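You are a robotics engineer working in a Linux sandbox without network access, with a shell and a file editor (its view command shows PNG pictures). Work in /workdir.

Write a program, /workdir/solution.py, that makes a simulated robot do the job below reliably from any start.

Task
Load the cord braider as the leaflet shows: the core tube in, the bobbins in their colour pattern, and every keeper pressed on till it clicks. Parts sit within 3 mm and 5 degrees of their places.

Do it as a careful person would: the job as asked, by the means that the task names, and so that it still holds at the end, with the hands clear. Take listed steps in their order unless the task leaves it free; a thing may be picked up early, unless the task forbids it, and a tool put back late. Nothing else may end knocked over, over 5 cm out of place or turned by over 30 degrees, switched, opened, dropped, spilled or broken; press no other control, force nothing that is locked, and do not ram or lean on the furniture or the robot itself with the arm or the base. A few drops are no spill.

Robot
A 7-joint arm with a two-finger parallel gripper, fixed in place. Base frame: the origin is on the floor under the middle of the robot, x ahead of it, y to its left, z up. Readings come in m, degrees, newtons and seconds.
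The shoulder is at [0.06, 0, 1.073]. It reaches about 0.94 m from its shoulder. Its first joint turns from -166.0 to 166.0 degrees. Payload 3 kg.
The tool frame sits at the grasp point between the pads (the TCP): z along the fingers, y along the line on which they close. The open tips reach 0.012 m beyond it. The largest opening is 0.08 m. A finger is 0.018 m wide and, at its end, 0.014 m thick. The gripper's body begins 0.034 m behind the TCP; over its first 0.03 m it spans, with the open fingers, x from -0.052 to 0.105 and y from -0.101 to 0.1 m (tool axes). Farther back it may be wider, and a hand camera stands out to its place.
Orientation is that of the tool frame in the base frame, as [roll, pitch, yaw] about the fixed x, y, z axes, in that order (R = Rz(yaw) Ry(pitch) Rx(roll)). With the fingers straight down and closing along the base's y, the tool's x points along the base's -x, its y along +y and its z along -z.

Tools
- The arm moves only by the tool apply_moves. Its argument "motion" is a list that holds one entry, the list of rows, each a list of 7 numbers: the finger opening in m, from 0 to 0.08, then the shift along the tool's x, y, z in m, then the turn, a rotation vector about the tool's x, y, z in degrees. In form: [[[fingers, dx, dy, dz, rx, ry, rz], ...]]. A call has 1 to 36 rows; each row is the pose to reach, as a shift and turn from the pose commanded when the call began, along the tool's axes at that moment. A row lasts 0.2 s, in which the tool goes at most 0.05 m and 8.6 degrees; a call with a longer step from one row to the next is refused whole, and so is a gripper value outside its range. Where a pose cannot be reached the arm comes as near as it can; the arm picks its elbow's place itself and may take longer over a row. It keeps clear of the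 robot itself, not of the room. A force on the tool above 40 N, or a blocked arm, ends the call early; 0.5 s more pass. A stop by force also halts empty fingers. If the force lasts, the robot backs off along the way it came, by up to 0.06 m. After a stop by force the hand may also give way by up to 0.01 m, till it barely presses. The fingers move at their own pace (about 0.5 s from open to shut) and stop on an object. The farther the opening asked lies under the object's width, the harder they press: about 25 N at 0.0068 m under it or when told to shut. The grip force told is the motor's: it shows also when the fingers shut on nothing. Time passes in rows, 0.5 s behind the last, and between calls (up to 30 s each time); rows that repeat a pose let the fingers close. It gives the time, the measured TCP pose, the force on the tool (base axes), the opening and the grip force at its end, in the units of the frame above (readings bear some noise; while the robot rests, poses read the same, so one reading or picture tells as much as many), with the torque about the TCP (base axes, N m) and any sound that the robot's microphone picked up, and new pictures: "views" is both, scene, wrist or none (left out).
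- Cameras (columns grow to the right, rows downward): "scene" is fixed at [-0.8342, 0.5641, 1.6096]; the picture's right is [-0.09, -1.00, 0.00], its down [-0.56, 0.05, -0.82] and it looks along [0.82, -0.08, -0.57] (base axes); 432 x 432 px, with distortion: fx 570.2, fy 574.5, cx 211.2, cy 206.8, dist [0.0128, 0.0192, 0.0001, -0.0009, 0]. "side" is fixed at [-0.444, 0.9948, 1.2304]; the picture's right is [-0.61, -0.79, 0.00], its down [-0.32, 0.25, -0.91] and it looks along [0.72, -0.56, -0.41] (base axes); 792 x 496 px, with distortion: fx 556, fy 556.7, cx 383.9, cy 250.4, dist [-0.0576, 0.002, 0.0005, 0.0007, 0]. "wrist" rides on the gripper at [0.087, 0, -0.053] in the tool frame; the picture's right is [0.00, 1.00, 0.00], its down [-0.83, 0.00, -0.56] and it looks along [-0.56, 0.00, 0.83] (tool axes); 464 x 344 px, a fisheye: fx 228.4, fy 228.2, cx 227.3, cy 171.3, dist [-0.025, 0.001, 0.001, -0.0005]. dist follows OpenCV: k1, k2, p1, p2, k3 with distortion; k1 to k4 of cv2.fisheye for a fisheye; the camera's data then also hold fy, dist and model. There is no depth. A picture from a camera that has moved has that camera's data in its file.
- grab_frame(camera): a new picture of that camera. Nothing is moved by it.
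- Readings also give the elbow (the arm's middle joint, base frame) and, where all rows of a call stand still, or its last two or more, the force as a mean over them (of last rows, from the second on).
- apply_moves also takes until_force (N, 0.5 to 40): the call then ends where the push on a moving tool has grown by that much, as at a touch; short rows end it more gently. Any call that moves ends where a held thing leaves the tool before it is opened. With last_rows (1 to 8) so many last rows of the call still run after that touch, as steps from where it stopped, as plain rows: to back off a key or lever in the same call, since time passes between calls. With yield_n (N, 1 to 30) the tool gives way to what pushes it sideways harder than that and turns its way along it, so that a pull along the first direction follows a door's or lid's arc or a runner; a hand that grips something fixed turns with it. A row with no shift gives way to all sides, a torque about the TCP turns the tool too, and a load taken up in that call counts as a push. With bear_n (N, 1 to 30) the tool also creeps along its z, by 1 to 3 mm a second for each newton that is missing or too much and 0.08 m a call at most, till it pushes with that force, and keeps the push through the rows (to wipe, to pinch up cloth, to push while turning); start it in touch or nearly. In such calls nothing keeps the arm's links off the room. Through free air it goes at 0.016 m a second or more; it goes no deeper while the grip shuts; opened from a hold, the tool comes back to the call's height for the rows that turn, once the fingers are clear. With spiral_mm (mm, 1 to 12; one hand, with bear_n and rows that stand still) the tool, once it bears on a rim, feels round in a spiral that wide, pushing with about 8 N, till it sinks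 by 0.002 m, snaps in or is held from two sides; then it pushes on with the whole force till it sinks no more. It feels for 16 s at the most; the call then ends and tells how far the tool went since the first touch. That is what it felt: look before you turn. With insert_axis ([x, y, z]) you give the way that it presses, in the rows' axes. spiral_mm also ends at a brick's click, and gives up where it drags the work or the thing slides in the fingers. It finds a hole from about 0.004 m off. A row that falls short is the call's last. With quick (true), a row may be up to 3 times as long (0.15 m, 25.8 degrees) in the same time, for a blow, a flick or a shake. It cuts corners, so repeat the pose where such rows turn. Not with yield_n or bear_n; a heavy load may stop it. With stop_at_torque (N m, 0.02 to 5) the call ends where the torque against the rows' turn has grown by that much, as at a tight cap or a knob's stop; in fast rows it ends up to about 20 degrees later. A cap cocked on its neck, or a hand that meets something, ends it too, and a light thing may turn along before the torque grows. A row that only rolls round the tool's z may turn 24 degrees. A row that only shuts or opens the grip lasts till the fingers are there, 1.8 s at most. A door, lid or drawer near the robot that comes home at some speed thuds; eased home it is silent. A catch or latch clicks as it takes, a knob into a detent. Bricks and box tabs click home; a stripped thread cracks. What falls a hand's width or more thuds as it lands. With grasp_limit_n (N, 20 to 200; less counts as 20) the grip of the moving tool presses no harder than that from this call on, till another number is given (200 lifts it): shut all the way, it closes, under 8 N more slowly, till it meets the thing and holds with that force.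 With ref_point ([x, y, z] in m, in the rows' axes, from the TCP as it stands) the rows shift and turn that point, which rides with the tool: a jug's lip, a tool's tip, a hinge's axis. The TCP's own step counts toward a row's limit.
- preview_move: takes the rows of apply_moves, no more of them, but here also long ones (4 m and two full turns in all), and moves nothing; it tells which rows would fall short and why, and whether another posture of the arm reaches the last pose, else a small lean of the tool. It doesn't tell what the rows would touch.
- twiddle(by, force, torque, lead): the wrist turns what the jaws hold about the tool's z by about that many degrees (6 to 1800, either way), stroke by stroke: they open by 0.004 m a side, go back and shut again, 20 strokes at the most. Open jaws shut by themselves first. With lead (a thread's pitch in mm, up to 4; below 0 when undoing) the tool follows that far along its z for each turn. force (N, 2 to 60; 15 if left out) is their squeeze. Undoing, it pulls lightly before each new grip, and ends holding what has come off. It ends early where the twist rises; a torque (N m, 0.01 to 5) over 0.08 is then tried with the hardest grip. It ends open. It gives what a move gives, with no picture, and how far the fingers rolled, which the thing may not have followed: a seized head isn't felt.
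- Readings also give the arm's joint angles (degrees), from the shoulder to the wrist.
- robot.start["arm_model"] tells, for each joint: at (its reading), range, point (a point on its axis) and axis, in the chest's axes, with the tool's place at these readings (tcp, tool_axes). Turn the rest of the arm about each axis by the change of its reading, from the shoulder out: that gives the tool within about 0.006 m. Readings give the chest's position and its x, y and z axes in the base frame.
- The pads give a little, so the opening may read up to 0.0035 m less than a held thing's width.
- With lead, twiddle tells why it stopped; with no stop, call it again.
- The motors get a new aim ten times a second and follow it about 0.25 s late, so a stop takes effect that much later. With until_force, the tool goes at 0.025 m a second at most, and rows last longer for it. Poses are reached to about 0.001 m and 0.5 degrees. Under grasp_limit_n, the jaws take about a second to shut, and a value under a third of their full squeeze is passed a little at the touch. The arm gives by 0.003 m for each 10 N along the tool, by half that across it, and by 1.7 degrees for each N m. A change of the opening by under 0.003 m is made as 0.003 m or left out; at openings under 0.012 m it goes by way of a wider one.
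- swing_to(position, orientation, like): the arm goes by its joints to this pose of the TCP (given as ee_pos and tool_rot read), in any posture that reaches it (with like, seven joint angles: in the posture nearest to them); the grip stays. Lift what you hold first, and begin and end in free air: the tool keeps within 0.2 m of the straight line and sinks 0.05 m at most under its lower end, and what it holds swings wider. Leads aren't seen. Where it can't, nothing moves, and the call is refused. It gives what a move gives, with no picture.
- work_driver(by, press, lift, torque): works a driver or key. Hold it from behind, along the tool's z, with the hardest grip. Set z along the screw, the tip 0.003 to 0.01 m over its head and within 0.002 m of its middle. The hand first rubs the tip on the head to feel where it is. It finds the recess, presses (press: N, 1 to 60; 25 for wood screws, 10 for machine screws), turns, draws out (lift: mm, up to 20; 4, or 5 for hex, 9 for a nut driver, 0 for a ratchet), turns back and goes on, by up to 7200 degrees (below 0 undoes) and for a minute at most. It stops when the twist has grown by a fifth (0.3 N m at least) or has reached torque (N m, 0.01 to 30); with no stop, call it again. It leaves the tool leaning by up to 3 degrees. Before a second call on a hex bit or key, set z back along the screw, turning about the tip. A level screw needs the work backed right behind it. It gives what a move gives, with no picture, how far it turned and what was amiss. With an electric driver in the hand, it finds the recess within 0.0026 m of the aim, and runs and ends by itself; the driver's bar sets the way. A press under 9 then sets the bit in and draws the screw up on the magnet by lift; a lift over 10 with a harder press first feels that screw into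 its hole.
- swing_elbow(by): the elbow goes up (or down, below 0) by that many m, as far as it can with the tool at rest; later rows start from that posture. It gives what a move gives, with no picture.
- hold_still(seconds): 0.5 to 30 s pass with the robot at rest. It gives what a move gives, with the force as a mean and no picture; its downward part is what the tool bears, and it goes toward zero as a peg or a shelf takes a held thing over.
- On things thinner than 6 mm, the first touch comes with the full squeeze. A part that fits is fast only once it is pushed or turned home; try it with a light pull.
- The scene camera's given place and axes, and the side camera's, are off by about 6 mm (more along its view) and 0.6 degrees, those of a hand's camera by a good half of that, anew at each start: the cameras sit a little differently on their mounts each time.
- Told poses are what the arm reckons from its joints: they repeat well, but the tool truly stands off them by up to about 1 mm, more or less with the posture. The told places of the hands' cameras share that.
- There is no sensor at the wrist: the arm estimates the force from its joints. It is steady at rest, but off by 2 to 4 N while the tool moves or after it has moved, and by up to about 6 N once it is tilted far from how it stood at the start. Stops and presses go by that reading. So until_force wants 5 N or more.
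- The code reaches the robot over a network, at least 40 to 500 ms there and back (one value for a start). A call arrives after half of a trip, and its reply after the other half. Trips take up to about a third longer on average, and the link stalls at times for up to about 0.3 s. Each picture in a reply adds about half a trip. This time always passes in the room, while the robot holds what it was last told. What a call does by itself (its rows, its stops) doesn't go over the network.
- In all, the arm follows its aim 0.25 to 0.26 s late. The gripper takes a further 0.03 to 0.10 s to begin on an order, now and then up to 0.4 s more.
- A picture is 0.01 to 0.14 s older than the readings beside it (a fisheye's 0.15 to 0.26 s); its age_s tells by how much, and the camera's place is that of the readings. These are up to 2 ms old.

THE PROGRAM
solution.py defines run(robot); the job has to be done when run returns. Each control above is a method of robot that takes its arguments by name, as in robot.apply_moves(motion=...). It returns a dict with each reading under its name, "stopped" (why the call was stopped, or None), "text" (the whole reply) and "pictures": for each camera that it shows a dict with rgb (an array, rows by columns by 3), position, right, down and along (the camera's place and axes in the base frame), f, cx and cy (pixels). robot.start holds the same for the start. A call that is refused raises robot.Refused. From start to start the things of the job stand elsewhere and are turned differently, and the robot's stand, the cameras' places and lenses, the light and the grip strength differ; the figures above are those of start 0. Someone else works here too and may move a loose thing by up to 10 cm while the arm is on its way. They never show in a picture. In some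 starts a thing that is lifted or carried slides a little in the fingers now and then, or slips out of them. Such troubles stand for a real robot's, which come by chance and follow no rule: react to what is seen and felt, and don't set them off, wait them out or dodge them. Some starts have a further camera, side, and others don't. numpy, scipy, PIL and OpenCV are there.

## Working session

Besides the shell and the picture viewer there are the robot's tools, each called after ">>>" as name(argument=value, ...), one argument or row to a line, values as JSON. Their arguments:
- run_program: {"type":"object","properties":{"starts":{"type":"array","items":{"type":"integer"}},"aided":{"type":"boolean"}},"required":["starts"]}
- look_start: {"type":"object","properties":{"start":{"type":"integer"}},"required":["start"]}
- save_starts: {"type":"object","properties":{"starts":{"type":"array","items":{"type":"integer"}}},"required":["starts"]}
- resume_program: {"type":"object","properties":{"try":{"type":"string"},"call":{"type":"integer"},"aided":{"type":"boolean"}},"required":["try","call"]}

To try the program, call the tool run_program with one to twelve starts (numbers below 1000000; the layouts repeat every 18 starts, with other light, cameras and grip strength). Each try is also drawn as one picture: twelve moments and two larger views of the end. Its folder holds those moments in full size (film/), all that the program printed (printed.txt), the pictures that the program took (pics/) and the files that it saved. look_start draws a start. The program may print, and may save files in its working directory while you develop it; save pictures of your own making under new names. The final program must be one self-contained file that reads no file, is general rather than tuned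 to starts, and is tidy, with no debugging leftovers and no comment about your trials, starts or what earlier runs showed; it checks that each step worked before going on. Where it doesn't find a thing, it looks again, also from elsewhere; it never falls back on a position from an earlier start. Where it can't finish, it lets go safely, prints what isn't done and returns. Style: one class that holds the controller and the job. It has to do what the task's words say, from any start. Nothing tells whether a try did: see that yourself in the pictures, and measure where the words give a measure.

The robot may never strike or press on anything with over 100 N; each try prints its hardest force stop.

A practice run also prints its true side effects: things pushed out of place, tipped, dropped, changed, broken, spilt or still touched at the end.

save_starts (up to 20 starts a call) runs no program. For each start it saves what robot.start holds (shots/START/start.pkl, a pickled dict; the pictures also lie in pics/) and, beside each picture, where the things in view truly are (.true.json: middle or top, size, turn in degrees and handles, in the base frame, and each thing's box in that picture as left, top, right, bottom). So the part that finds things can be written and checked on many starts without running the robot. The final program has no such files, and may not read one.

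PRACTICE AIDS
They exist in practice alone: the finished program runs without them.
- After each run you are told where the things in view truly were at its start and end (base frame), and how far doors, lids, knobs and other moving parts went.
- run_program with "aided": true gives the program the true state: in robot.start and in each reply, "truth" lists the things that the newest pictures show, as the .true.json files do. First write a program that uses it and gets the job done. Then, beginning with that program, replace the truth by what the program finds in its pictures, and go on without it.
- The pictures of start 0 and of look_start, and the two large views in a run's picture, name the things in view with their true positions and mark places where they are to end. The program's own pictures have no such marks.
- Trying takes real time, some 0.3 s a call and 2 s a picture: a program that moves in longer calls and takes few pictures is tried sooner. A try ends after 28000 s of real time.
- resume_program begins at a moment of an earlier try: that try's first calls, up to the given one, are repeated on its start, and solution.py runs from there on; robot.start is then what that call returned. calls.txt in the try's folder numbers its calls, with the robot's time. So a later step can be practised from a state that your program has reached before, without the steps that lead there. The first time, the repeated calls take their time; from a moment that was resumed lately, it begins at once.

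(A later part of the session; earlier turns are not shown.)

View /workdir/dev/end032.png

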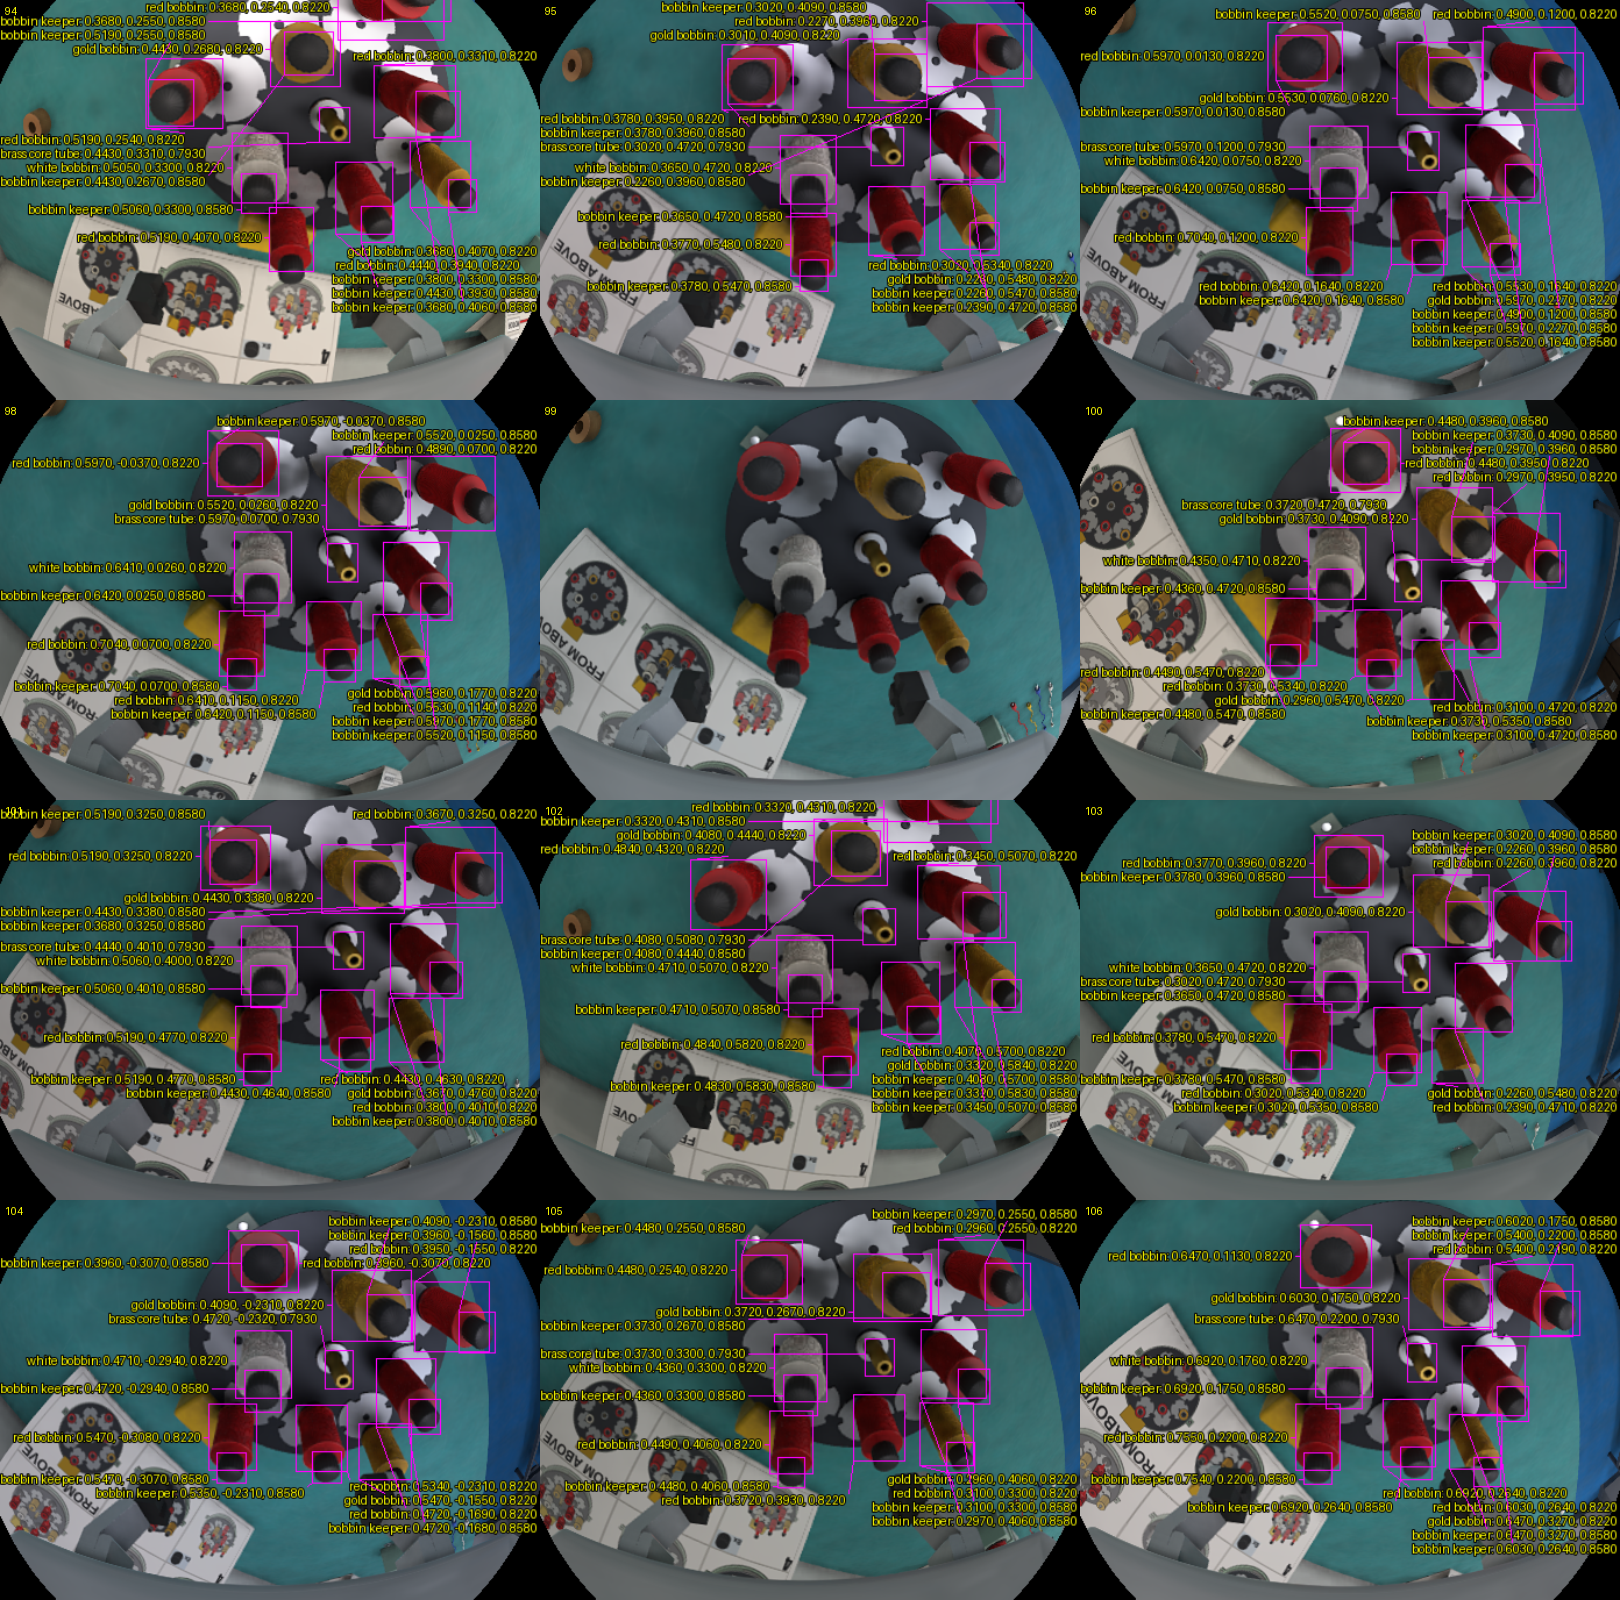

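```bash
cd /workdir && sed -n 1,520p solution.py
```

```text
"""Loads a cord braider as its leaflet shows: the core tube, the bobbins, the keepers.

Lengths are in metres, angles in degrees. A pose of the hand is (x, y, z, yaw, pitch): the jaws
close level, the hand's camera looks along yaw, and pitch tips the fingers that way. "North" is
the side of the braider with the yellow drive box, which is on top in the leaflet's plan view.
"""
from contextlib import suppress
from types import SimpleNamespace as Record

import cv2
import numpy as np
from scipy.spatial import cKDTree
from scipy.spatial.transform import Rotation

UP = np.array([0.0, 0.0, 1.0])

# The braider. Heights count from the top of its eight horn gears.
BENCH_GUESS = 0.74
GEARS_OVER_BENCH = 0.0433
GEAR_RING, GEAR_RADIUS, GEAR_HOLE = 0.085, 0.0312, 0.0037
DECK_RADIUS = 0.130
BUSH_RADIUS, BUSH_TOP, BUSH_FLOOR = 0.0148, 0.0044, -0.0253
SPINDLE_RINGS, SPINDLE_RADIUS, SPINDLE_TOP = (0.1075, 0.0625), 0.004, 0.077
CARRIER_RADIUS, CARRIER_TOP = 0.0173, 0.0127
DRIVE_BOX = ((0.115, -0.04, -GEARS_OVER_BENCH), (0.164, 0.04, -0.002))
LUGS = [((-0.011, y, -GEARS_OVER_BENCH), (0.011, y + 0.022, -0.035)) for y in (-0.152, 0.13)]
COMPASS = ("north", "north-west", "west", "south-west", "south", "south-east", "east", "north-east")

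# The leaflet, an A3 sheet that leans back on the bench.
SHEET_WIDTH, SHEET_HEIGHT, SHEET_LEAN = 0.42, 0.297, 26
PLAN_VIEW = (-0.072, 0.063)  # from the sheet's lower right corner

# What a pixel shows.
OTHER, BENCH, RED, YELLOW, WOOD, GREY, BLIND = range(7)

# The loose things: the labels of their pixels, their shape, how far above the middle they are
# gripped, and from how much of a slant they still settle when let go.
BOBBIN = dict(radius=0.0176, length=0.0522, rounding=0.0002, grip_height=0.018, steady=12)
KINDS = {
    "holder": Record(labels=[WOOD, YELLOW], radius=0.02, length=0.02, rounding=0.001),
    "tube": Record(name="core tube", labels=[YELLOW], radius=0.007, length=0.07, rounding=0.001,
                   grip_height=0.034, steady=2),
    "red": Record(name="red bobbin", labels=[RED], **BOBBIN),
    "gold": Record(name="gold bobbin", labels=[YELLOW], **BOBBIN),
    "white": Record(name="white bobbin", labels=[GREY], **BOBBIN),
    "keeper": Record(name="keeper", labels=[GREY], radius=0.0103, length=0.0168, rounding=0.0015,
                     grip_height=0.0074, steady=22),
}
# The shares of an outline that have to be in view, on an edge, of the part's colour within, and
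# of the bench's without.
EVIDENCE = {"any": (0.55, 0.6, 0.7, 0.4), "holder": (0.55, 0.45, 0.7, 0.4),
            "tube": (0.75, 0.6, 0.5, 0.6)}
UPRIGHT, LYING, UPSIDE_DOWN = range(3)
LYING_TURNS = np.arange(0, 180, 15)
KEEPER_DEPTH = 0.010

# Places to look over the bench from: north and west of the braider, and the view's turn from north.
LOOKOUTS = ((0.1, -0.3, -60), (-0.03, -0.33, 0), (0.12, 0, 180), (0.1, 0.3, 90), (-0.03, 0.35, 0))
MAP_STEP, SEARCH_STEP = 0.01, 0.0025

# The robot.
OPEN, FINGER_WIDTH, FINGER_TIP, FINGER_BOXES = 0.08, 0.018, 0.012, 4
CAMERA_PLACE = np.array([0.087, 0.0, -0.053])
WRIST_BEHIND, WRIST_ASIDE, WRIST_RADIUS = 0.207, 0.088, 0.062
WRIST_NEAREST, WRIST_FARTHEST = 0.215, 0.712  # from the shoulder
TWISTS = np.arange(-105, 196, 5.0)  # of the hand, from looking straight away from the shoulder
ROW_SHIFT, ROW_TURN, ROWS_PER_CALL = 0.04, 7.5, 36

# How the hand works. A pose's cost is a length: the room that would make up for its drawbacks.
TOUCH = 8  # newtons
ROOM_NEEDED, ROOM_WANTED, TRAVEL_ROOM, TIP_ROOM = 0.002, 0.008, 0.012, 0.0025
SLIDE_ALLOWED = 0.0035
GRIP_SHIFTS = np.array([(0, 0, 0), (5, 0, 0), (-5, 0, 0), (0, 8, 0), (0, -8, 0),
                        (11, 0, 7), (-11, 0, 7)]) / 1000  # ahead, aside and up
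RELEASE_GAP, HOVER = 0.008, 0.01
ATTEMPTS = 16


def heading(angle):
    """The level unit vector at this angle from the base's x."""
    a = np.radians(angle)
    return np.stack([np.cos(a), np.sin(a), 0 * a], -1)


def direction(vector):
    """The angle of a vector's level part from the base's x."""
    return np.degrees(np.arctan2(vector[1], vector[0]))


def unit(vectors):
    return vectors / (np.linalg.norm(vectors, axis=-1, keepdims=True) + 1e-12)


def without(things, others):
    return [thing for thing in things if all(thing is not other for other in others)]


def nearest_first(parts, point):
    return sorted(parts, key=lambda part: np.linalg.norm(part.middle - point))


def tool_axes(yaw, pitch):
    turn = Rotation.from_euler("yz", np.stack([-pitch, yaw], -1), degrees=True)
    return turn.as_matrix() * [-1, 1, -1]


def grid(*axes):
    return np.stack(np.meshgrid(*axes, indexing="ij"), -1)


def box_points(low, high, spacing):
    axes = [np.linspace(a, b, 2 + int((b - a) / spacing)) for a, b in zip(low, high)]
    return grid(*axes).reshape(-1, 3)


def circle(radius, count):
    return radius * heading(np.arange(count) * 360 / count)


def column_points(radius, bottom, top, spacing=0.005):
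    """Points on the side and the top of an upright cylinder."""
    rings = [(radius, z) for z in np.linspace(bottom, top, 2 + int((top - bottom) / 0.01))]
    rings += [(r, top) for r in np.arange(radius - 0.012, 0, -0.012)]
    return np.vstack([circle(r, max(8, int(6.3 * r / spacing))) + z * UP for r, z in rings])


def hand_boxes(opening):
    """The fingers, the body, its fittings and the camera as (low, high) corners in tool axes."""
    gap = opening / 2
    boxes = []
    for low, high in (((-0.009, gap, -0.008), (0.009, gap + 0.015, 0.012)),
                      ((-0.0105, gap + 0.003, -0.034), (0.0105, gap + 0.027, -0.008))):
        boxes += [(low, high), ((low[0], -high[1], low[2]), (high[0], -low[1], high[2]))]
    return np.array(boxes + [((-0.022, -0.102, -0.060), (0.022, 0.102, -0.034)),
                             ((-0.032, -0.102, -0.100), (0.032, 0.102, -0.060)),
                             ((-0.053, -0.018, -0.085), (-0.020, 0.018, -0.042)),
                             ((0.072, -0.018, -0.090), (0.113, 0.018, -0.045)),
                             ((0.030, -0.008, -0.100), (0.080, 0.008, -0.068)),
                             ((-0.045, -0.092, -0.160), (0.045, 0.102, -0.100)),
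                             ((-0.046, -0.046, -0.270), (0.046, 0.046, -0.160))])


def lowest(boxes, tool):
    """The height of these boxes' lowest corner over the grasp point, for given tool axes."""
    return (boxes * tool[..., 2, None, None, :]).min(-2).sum(-1).min(-1)


def raised(pose, height):
    return pose + [0, 0, height, 0, 0]


def alike(poses, pose, angle=20, distance=0.03):
    """Whether poses are turned much like this one and lie about above or below it."""
    turns = np.abs((poses[..., 3:] - pose[3:] + 180) % 360 - 180).max(-1)
    return (turns < angle) & (np.linalg.norm(poses[..., :2] - pose[:2], axis=-1) < distance)


def told_camera(picture):
    axes = Rotation.from_matrix([picture["right"], picture["down"], picture["along"]]).as_matrix()
    fisheye = picture.get("model") == "fisheye"
    bend = picture.get("dist", [0, 0])
    return Record(rgb=picture["rgb"], eye=np.array(picture["position"], float), axes=axes,
                  f=np.array([picture["f"], picture.get("fy", picture["f"])]),
                  c=np.array([picture["cx"], picture["cy"]]), fisheye=fisheye,
                  k=np.array(bend[:4 if fisheye else 2], float))


def adjusted(cam, change):
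    """The camera after a shift (3), a turn (3) and a change of f, cx, cy and k1."""
    new = Record(**vars(cam))
    new.eye = cam.eye + change[:3] @ cam.axes
    new.axes = Rotation.from_rotvec(-change[3:6], degrees=True).as_matrix() @ cam.axes
    new.f, new.c, new.k = cam.f + change[6], cam.c + change[7:9], cam.k.copy()
    new.k[0] += change[9]
    return new


def project(cam, points):
    q = (points - cam.eye) @ cam.axes.T
    off_axis = np.hypot(q[..., 0], q[..., 1]) + 1e-12
    a = np.arctan2(off_axis, q[..., 2])
    a = np.minimum(a, 1.4) if cam.fisheye else np.tan(np.minimum(a, 0.9))
    bent = a * np.polyval([*cam.k[::-1], 1], a * a)
    return q[..., :2] * (bent / off_axis)[..., None] * cam.f + cam.c


def sample(image, pixels, outside=0):
    """The image's values at these pixel positions, an array of rows or of rows and columns."""
    where = np.atleast_3d(pixels.T).T.astype(np.float32)
    values = cv2.remap(image, where, None, cv2.INTER_LINEAR, borderValue=(outside,) * 3)
    return values if pixels.ndim == 3 else values[0]


def silhouettes(cam, solids, margin=0):
    """A mask of the pixels that these convex solids, each given by points, cover."""
    mask = np.zeros(cam.rgb.shape[:2], np.uint8)
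    for points in solids:
        corners = np.round(project(cam, points) * 16).astype(np.int32)
        cv2.fillConvexPoly(mask, cv2.convexHull(corners), 1, shift=4)
    return cv2.dilate(mask, disc(margin)) > 0


def disc(radius):
    steps = np.arange(-int(radius), int(radius) + 1)
    return (np.hypot(*np.meshgrid(steps, steps)) <= radius + 0.01).astype(np.uint8)


def correlate(image, template, mask):
    """Normalised correlation with a masked template, at each pixel of the image."""
    count = mask.sum()
    template = (template - (template * mask).sum() / count) * mask
    total, squares = cv2.filter2D(image, -1, mask), cv2.filter2D(image * image, -1, mask)
    spread = np.sqrt(np.maximum(squares - total * total / count, 0) + 0.01 * count)
    return cv2.filter2D(image, -1, template / np.linalg.norm(template)) / spread


def gear_template(turn, step):
    """The bright gears on the dark deck seen from above, and the mask of the deck."""
    count = int(DECK_RADIUS / step)
    offsets = grid(*[np.arange(-count, count + 1) * step] * 2)
    gears = GEAR_RING * heading(turn + 45 * np.arange(8))[:, :2]
    bright = np.linalg.norm(offsets[:, :, None] - gears, axis=3).min(2) < GEAR_RADIUS - 0.001
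    deck = np.linalg.norm(offsets, axis=2) < DECK_RADIUS - 0.002
    return cv2.GaussianBlur(bright.astype(np.float32), (0, 0), 0.8), deck.astype(np.float32)


def plan_template(scale, step):
    """The printed plan view: grey gears on a dark deck on white paper, and its mask."""
    gears, deck = (np.pad(layer, 6) for layer in gear_template(0, step / scale))
    return 1 - deck + 0.5 * gears, np.float32(disc(len(deck) // 2))


def gear_rims():
    """Points on the braider's sharp edges, and the way from bright to dark at each."""
    points, ways = [circle(BUSH_RADIUS, 24) + BUSH_TOP * UP], [circle(1, 24)]
    between_notches = (np.arange(16, 75, 6) + 90 * np.arange(4)[:, None]).ravel()
    for angle in 45 * np.arange(8):
        rim, hole = heading(angle + between_notches), circle(1, 8)
        middle = GEAR_RING * heading(angle)
        points += [middle + GEAR_RADIUS * rim, middle + GEAR_HOLE * hole]
        ways += [rim, -hole]
    return np.vstack(points), np.vstack(ways)


def edge_normals(cam, points, ways):
    """Unit normals in the picture of level edges, on the side that the ways point to."""
    pixels = project(cam, points)
    along = project(cam, points + 1e-4 * np.cross(UP, ways)) - pixels
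    normals = unit(along[:, ::-1] * [1, -1])
    across = project(cam, points + 1e-4 * ways) - pixels
    return normals * np.sign((across * normals).sum(1))[:, None]


def find_edges(image, pixels, normals, reach):
    """Where a grey image falls most, or a colour image changes most, along each normal."""
    steps = np.arange(-reach - 1, reach + 1.01, 0.5)
    values = sample(image, pixels[:, None] + steps[:, None] * normals[:, None])
    fall = values[:, :-2] - values[:, 2:]
    if fall.ndim == 3:
        fall = np.linalg.norm(fall, axis=2)
    peak = np.clip(fall.argmax(1), 1, fall.shape[1] - 2)
    before, at, after = (fall[np.arange(len(fall)), peak + i] for i in (-1, 0, 1))
    fraction = np.clip((before - after) / (2 * (before - 2 * at + after) - 1e-9), -1, 1)
    edges = pixels + (steps[peak + 1] + fraction / 2)[:, None] * normals
    return edges, np.where((at >= before) & (at >= after), at, 0)


def edge_equations(model, x, edges, normals, tolerance):
    """Robust normal equations for a step of x that brings the pixels model(x) onto the edges."""
    pixels = model(x)
    miss = ((edges - pixels) * normals).sum(1)
    slopes = np.stack([((model(x + d) - pixels) * normals).sum(1) / 0.01
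                       for d in 0.01 * np.eye(len(x))], 1)
    weights = 1 / (tolerance ** 2 + miss ** 2)
    return slopes.T @ (weights[:, None] * slopes), slopes.T @ (weights * miss), miss


def chroma(rgb):
    """Red over green and green over blue, as shares of the brightness."""
    r, g, b = np.moveaxis(np.float32(rgb), -1, 0)
    return np.stack([r - g, g - b], -1) / (r + g + b + 40)[..., None]


def labelled(rgb, bench_chroma=None):
    shares = chroma(rgb)
    red, yellow = np.moveaxis(shares, -1, 0)
    labels = np.full(red.shape, OTHER, np.uint8)
    labels[(np.abs(red) < 0.1) & (np.abs(yellow) < 0.07)] = GREY
    labels[red > 0.1] = RED
    labels[(red > 0.045) & (yellow > 0.3 * red + 0.03)] = WOOD
    labels[(yellow > 0.07) & (yellow > 1.25 * red) & (red > -0.1)] = YELLOW
    if bench_chroma is not None:
        labels[np.linalg.norm(shares - bench_chroma, axis=-1) < 0.075] = BENCH
    return labels


def labels_at(cam, points):
    return labels_under(cam, project(cam, points))


def labels_under(cam, pixels):
    columns, rows = np.moveaxis(np.round(pixels).astype(int), -1, 0)
    height, width = cam.labels.shape
    inside = (rows >= 0) & (rows < height) & (columns >= 0) & (columns < width)
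    return np.where(inside, cam.labels[rows % height, columns % width], BLIND)


def share(labels, *wanted):
    """How much of what can be seen here bears one of the wanted labels."""
    return np.isin(labels, wanted).sum() / max(1, (labels != BLIND).sum())


def part_points(kind, middle, axis=UP, shrink=0.0):
    """Points on the rims of a part, whose hull is its shape."""
    shape = KINDS[kind]
    radius, half, cut = shape.radius - shrink, shape.length / 2 - shrink, shape.rounding
    rings = zip((radius - cut, radius, radius, radius - cut), (-half, cut - half, half - cut, half))
    return middle + np.vstack([circle(r, 32) + z * UP for r, z in rings]) @ axes_along(axis)


def part_surface(part):
    shape = KINDS[part.kind]
    column = column_points(shape.radius, -shape.length / 2, shape.length / 2)
    return part.middle + column @ axes_along(part.axis)


def posture(axis):
    """UPRIGHT, LYING or UPSIDE_DOWN, for the axis that points to a part's top end."""
    return np.round(np.degrees(np.arccos(np.clip(axis[..., 2], -1, 1))) / 90)


def axes_turned(angle):
    return np.array([heading(angle), heading(angle + 90), UP])


def axes_along(axis):
    side = unit(np.cross(axis, [0.6, 0.6, 0.53]))
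    return np.array([side, np.cross(axis, side), axis])


def outline(cam, points, count=60):
    """Evenly spaced points on a convex solid's outline, and the outward normals in the picture."""
    pixels = project(cam, points)
    hull = cv2.convexHull(np.float32(pixels), returnPoints=False)[:, 0]
    loop = np.append(hull, hull[0])
    run = np.append(0, np.cumsum(np.linalg.norm(np.diff(pixels[loop], axis=0), axis=1)))
    stations = np.linspace(0, run[-1], count, endpoint=False)
    rim = np.stack([np.interp(stations, run, column) for column in points[loop].T], 1)
    pixels = project(cam, rim)
    along = np.roll(pixels, -1, 0) - np.roll(pixels, 1, 0)
    return rim, unit(along[:, ::-1] * [1, -1])


def fit_outline(cam, kind, middle, axis, shifts, turns=(), reaches=(3, 2, 2)):
    """Moves a part along the given shifts and turns until its outline lies on edges.

    Each shift and turn is as long as that error is likely to be. Gives the part with the share of
    its outline that lies on an edge, a merit for how closely, and the labels on either side of it.
    """
    shifts, turns = np.reshape(shifts, (-1, 3)), np.reshape(turns, (-1, 3))

    def placed(x):
        turn = Rotation.from_rotvec(x[len(shifts):] @ turns, degrees=True).as_matrix()
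        return middle + x[:len(shifts)] @ shifts, turn

    x = np.zeros(len(shifts) + len(turns))
    for reach in reaches:
        place, turn = placed(x)
        rim, normals = outline(cam, part_points(kind, place, turn @ axis))
        own = (rim - place) @ turn

        def model(x):
            place, turn = placed(x)
            return project(cam, place + own[sharp] @ turn.T)

        pixels = project(cam, rim)
        inside = labels_under(cam, 0.65 * pixels + 0.35 * pixels.mean(0))
        outside = labels_under(cam, pixels + 3 * normals)
        edges, strength = find_edges(cam.contrast, pixels, normals, reach)
        seen = (labels_under(cam, pixels) != BLIND) & (outside != BLIND)
        sharp = seen & (strength > 4)
        matrix, vector, miss = edge_equations(model, x, edges[sharp], normals[sharp], reach / 3)
        x += np.linalg.solve(matrix + np.eye(len(x)), vector - x)
    place, turn = placed(x)
    distance = np.linalg.norm(place - cam.eye)
    support = (np.abs(miss) < max(0.9, 0.001 * cam.f[0] / distance)).sum() / max(1, seen.sum())
    snugness = np.exp(-1.4 * miss ** 2).sum() / max(1, seen.sum())
    return Record(kind=kind, middle=place, axis=turn @ axis, range=distance, seen=seen.mean(),
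                  inside=inside, outside=outside, support=support, merit=(support + snugness) / 2)


class BraiderLoader:
    """The controller and the job."""

    def __init__(self, robot):
        self.robot = robot
        self.reading = robot.start
        self.grip = OPEN
        self.clicks = 0
        self.shoulder = np.add(robot.start["chest position"], robot.start["arm_model"]["point"][0])
        wrist = told_camera(robot.start["pictures"]["wrist"])
        self.camera_offset = wrist.axes @ (wrist.eye - robot.start["ee_pos"])
        self.correction, self.white_balance = np.zeros(10), np.ones(3, np.float32)
        self.bench = BENCH_GUESS
        self.centre = self.north = self.bench_chroma = None
        self.sheet = self.floor = self.floor_seen = None
        self.parts, self.seats, self.mounted, self.held = [], [], [], None

    # Moving the arm

    def tool(self):
        """The measured place and axes of the tool."""
        axes = Rotation.from_euler("xyz", self.reading["tool_rot"], degrees=True).as_matrix()
        return np.array(self.reading["ee_pos"], float), axes

    def pose(self):
        place, axes = self.tool()
        yaw = direction(axes[:, 1]) - 90
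        pitch = np.degrees(np.arctan2(axes[:, 2] @ heading(yaw), -axes[2, 2]))
        return np.array([*place, yaw, pitch])

    def polar(self, pose):
        """A pose as radius and bearing from the shoulder, height, twist of the wrist and pitch."""
        x, y = pose[0] - self.shoulder[0], pose[1] - self.shoulder[1]
        bearing = direction((x, y))
        twist = (pose[3] - bearing + 135) % 360 - 135
        return np.array([np.hypot(x, y), bearing, pose[2], twist, pose[4]])

    def from_polar(self, radius, bearing, height, twist, pitch):
        x, y, _ = self.shoulder + radius * heading(bearing)
        return np.array([x, y, height, bearing + twist, pitch])

    def route(self, stops):
        """Poses a row apart that swing round the shoulder from stop to stop, pausing at each."""
        poses = []
        for a, b in zip(map(self.polar, stops[:-1]), map(self.polar, stops[1:])):
            d = b - a
            length = np.linalg.norm([d[0], np.radians(d[1]) * max(a[0], b[0]), d[2]])
            count = 1 + int(max(length / ROW_SHIFT, np.hypot(d[1] + d[3], d[4]) / ROW_TURN))
            poses += [self.from_polar(*step) for step in [*np.linspace(a, b, count + 1)[1:], b]]
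        return np.array(poses)

    def rows(self, poses):
        place, axes = self.tool()
        turns = [Rotation.from_matrix(axes.T @ tool_axes(*pose[3:])) for pose in poses]
        return [[self.grip, *((pose[:3] - place) @ axes), *turn.as_rotvec(degrees=True)]
                for pose, turn in zip(poses, turns)]

    def apply(self, rows, **options):
        self.reading = self.robot.apply_moves(motion=[np.array(rows, float).tolist()], **options)
        self.clicks += "snap" in str(self.reading.get("heard"))
        return not self.reading["stopped"]

    def move(self, *stops, **options):
        """Goes through the stops; tells whether it came to the last one unhindered."""
        poses = self.route([self.pose(), *stops])
        return all(self.apply(self.rows(poses[first:first + ROWS_PER_CALL]), **options)
                   for first in range(0, len(poses), ROWS_PER_CALL))

    def settle(self, pose):
        """Takes out what is left of the error at a pose in free air."""
        for _ in range(3):
            if np.linalg.norm((self.pose() - pose)[:3]) < 0.0004:
                break
            self.move(pose)
        return np.linalg.norm((self.pose() - pose)[:3]) < 0.002

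    def nudge(self, shift, rows=1, **options):
        """Shifts the aim, whatever the load on the tool, and rests there for a steady force."""
        steps = np.outer(np.r_[np.linspace(0, 1, rows + 1)[1:], 1, 1], shift @ self.tool()[1])
        return self.apply([[self.grip, *step, 0, 0, 0] for step in steps], **options)

    def force(self):
        return np.array(self.reading.get("mean force", self.reading["wrist_force"]))

        self.grip = opening
        self.nudge(np.zeros(3))

    def unfold(self):
        """Rises and swings the arm by its joints into its plain posture, clear of the mast."""
        radius, bearing, height, twist, pitch = self.polar(self.pose())
        height = max(height, self.bench + 0.25)
        self.move(*[self.from_polar(r, bearing, height, twist, pitch)
                    for r in (radius, min(radius, 0.45))])
        bearing = np.clip(bearing, -75, 75)
        goal = self.from_polar(0.42, bearing, self.bench + 0.32, 0, 0)
        turn = Rotation.from_matrix(tool_axes(*goal[3:])).as_euler("xyz", degrees=True)
        with suppress(self.robot.Refused):
            self.reading = self.robot.swing_to(
                position=goal[:3].tolist(), orientation=turn.tolist(),
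                like=[float(bearing), -20, 0, 140, 0, 60, 0])

    def leave_mast(self):
        """Frees an arm that lies hooked round the robot's mast: back, and high past its inside."""
        radius, bearing, height, _, _ = self.polar(self.pose())
        forward = [self.from_polar(radius, 75, height, -60, 0)]
        way_out = [self.from_polar(0.42, 175, self.shoulder[2] + 0.13, -30, 0),
                   self.from_polar(0.16, 175, self.shoulder[2] + 0.26, 0, 0)]
        if bearing > 90 and not self.reachable(forward) and self.reachable(way_out):
            self.move(*way_out)
            self.unfold()

    def elbow_aside(self):
        bearing = self.polar(self.pose())[1]
        return abs(heading(bearing + 90) @ (self.reading["elbow"] - self.shoulder))

    def mend_posture(self):
        """Brings the elbow back on top, and wrist and shoulder back round if they have flipped."""
        if np.abs(self.reading["joint angles"])[[2, 4]].max() > 90:
            self.unfold()
        elif self.elbow_aside() > 0.08 and abs(self.pose()[4]) < 12:
            self.reading = self.robot.swing_elbow(by=0.2)
            if self.elbow_aside() > 0.15:
                self.unfold()

    def reachable(self, stops):
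        """Whether the arm says that it can follow the route through these stops."""
        poses = self.route([self.pose(), *stops])
        poses = poses[::-1][::1 + len(poses) // ROWS_PER_CALL][::-1]
```

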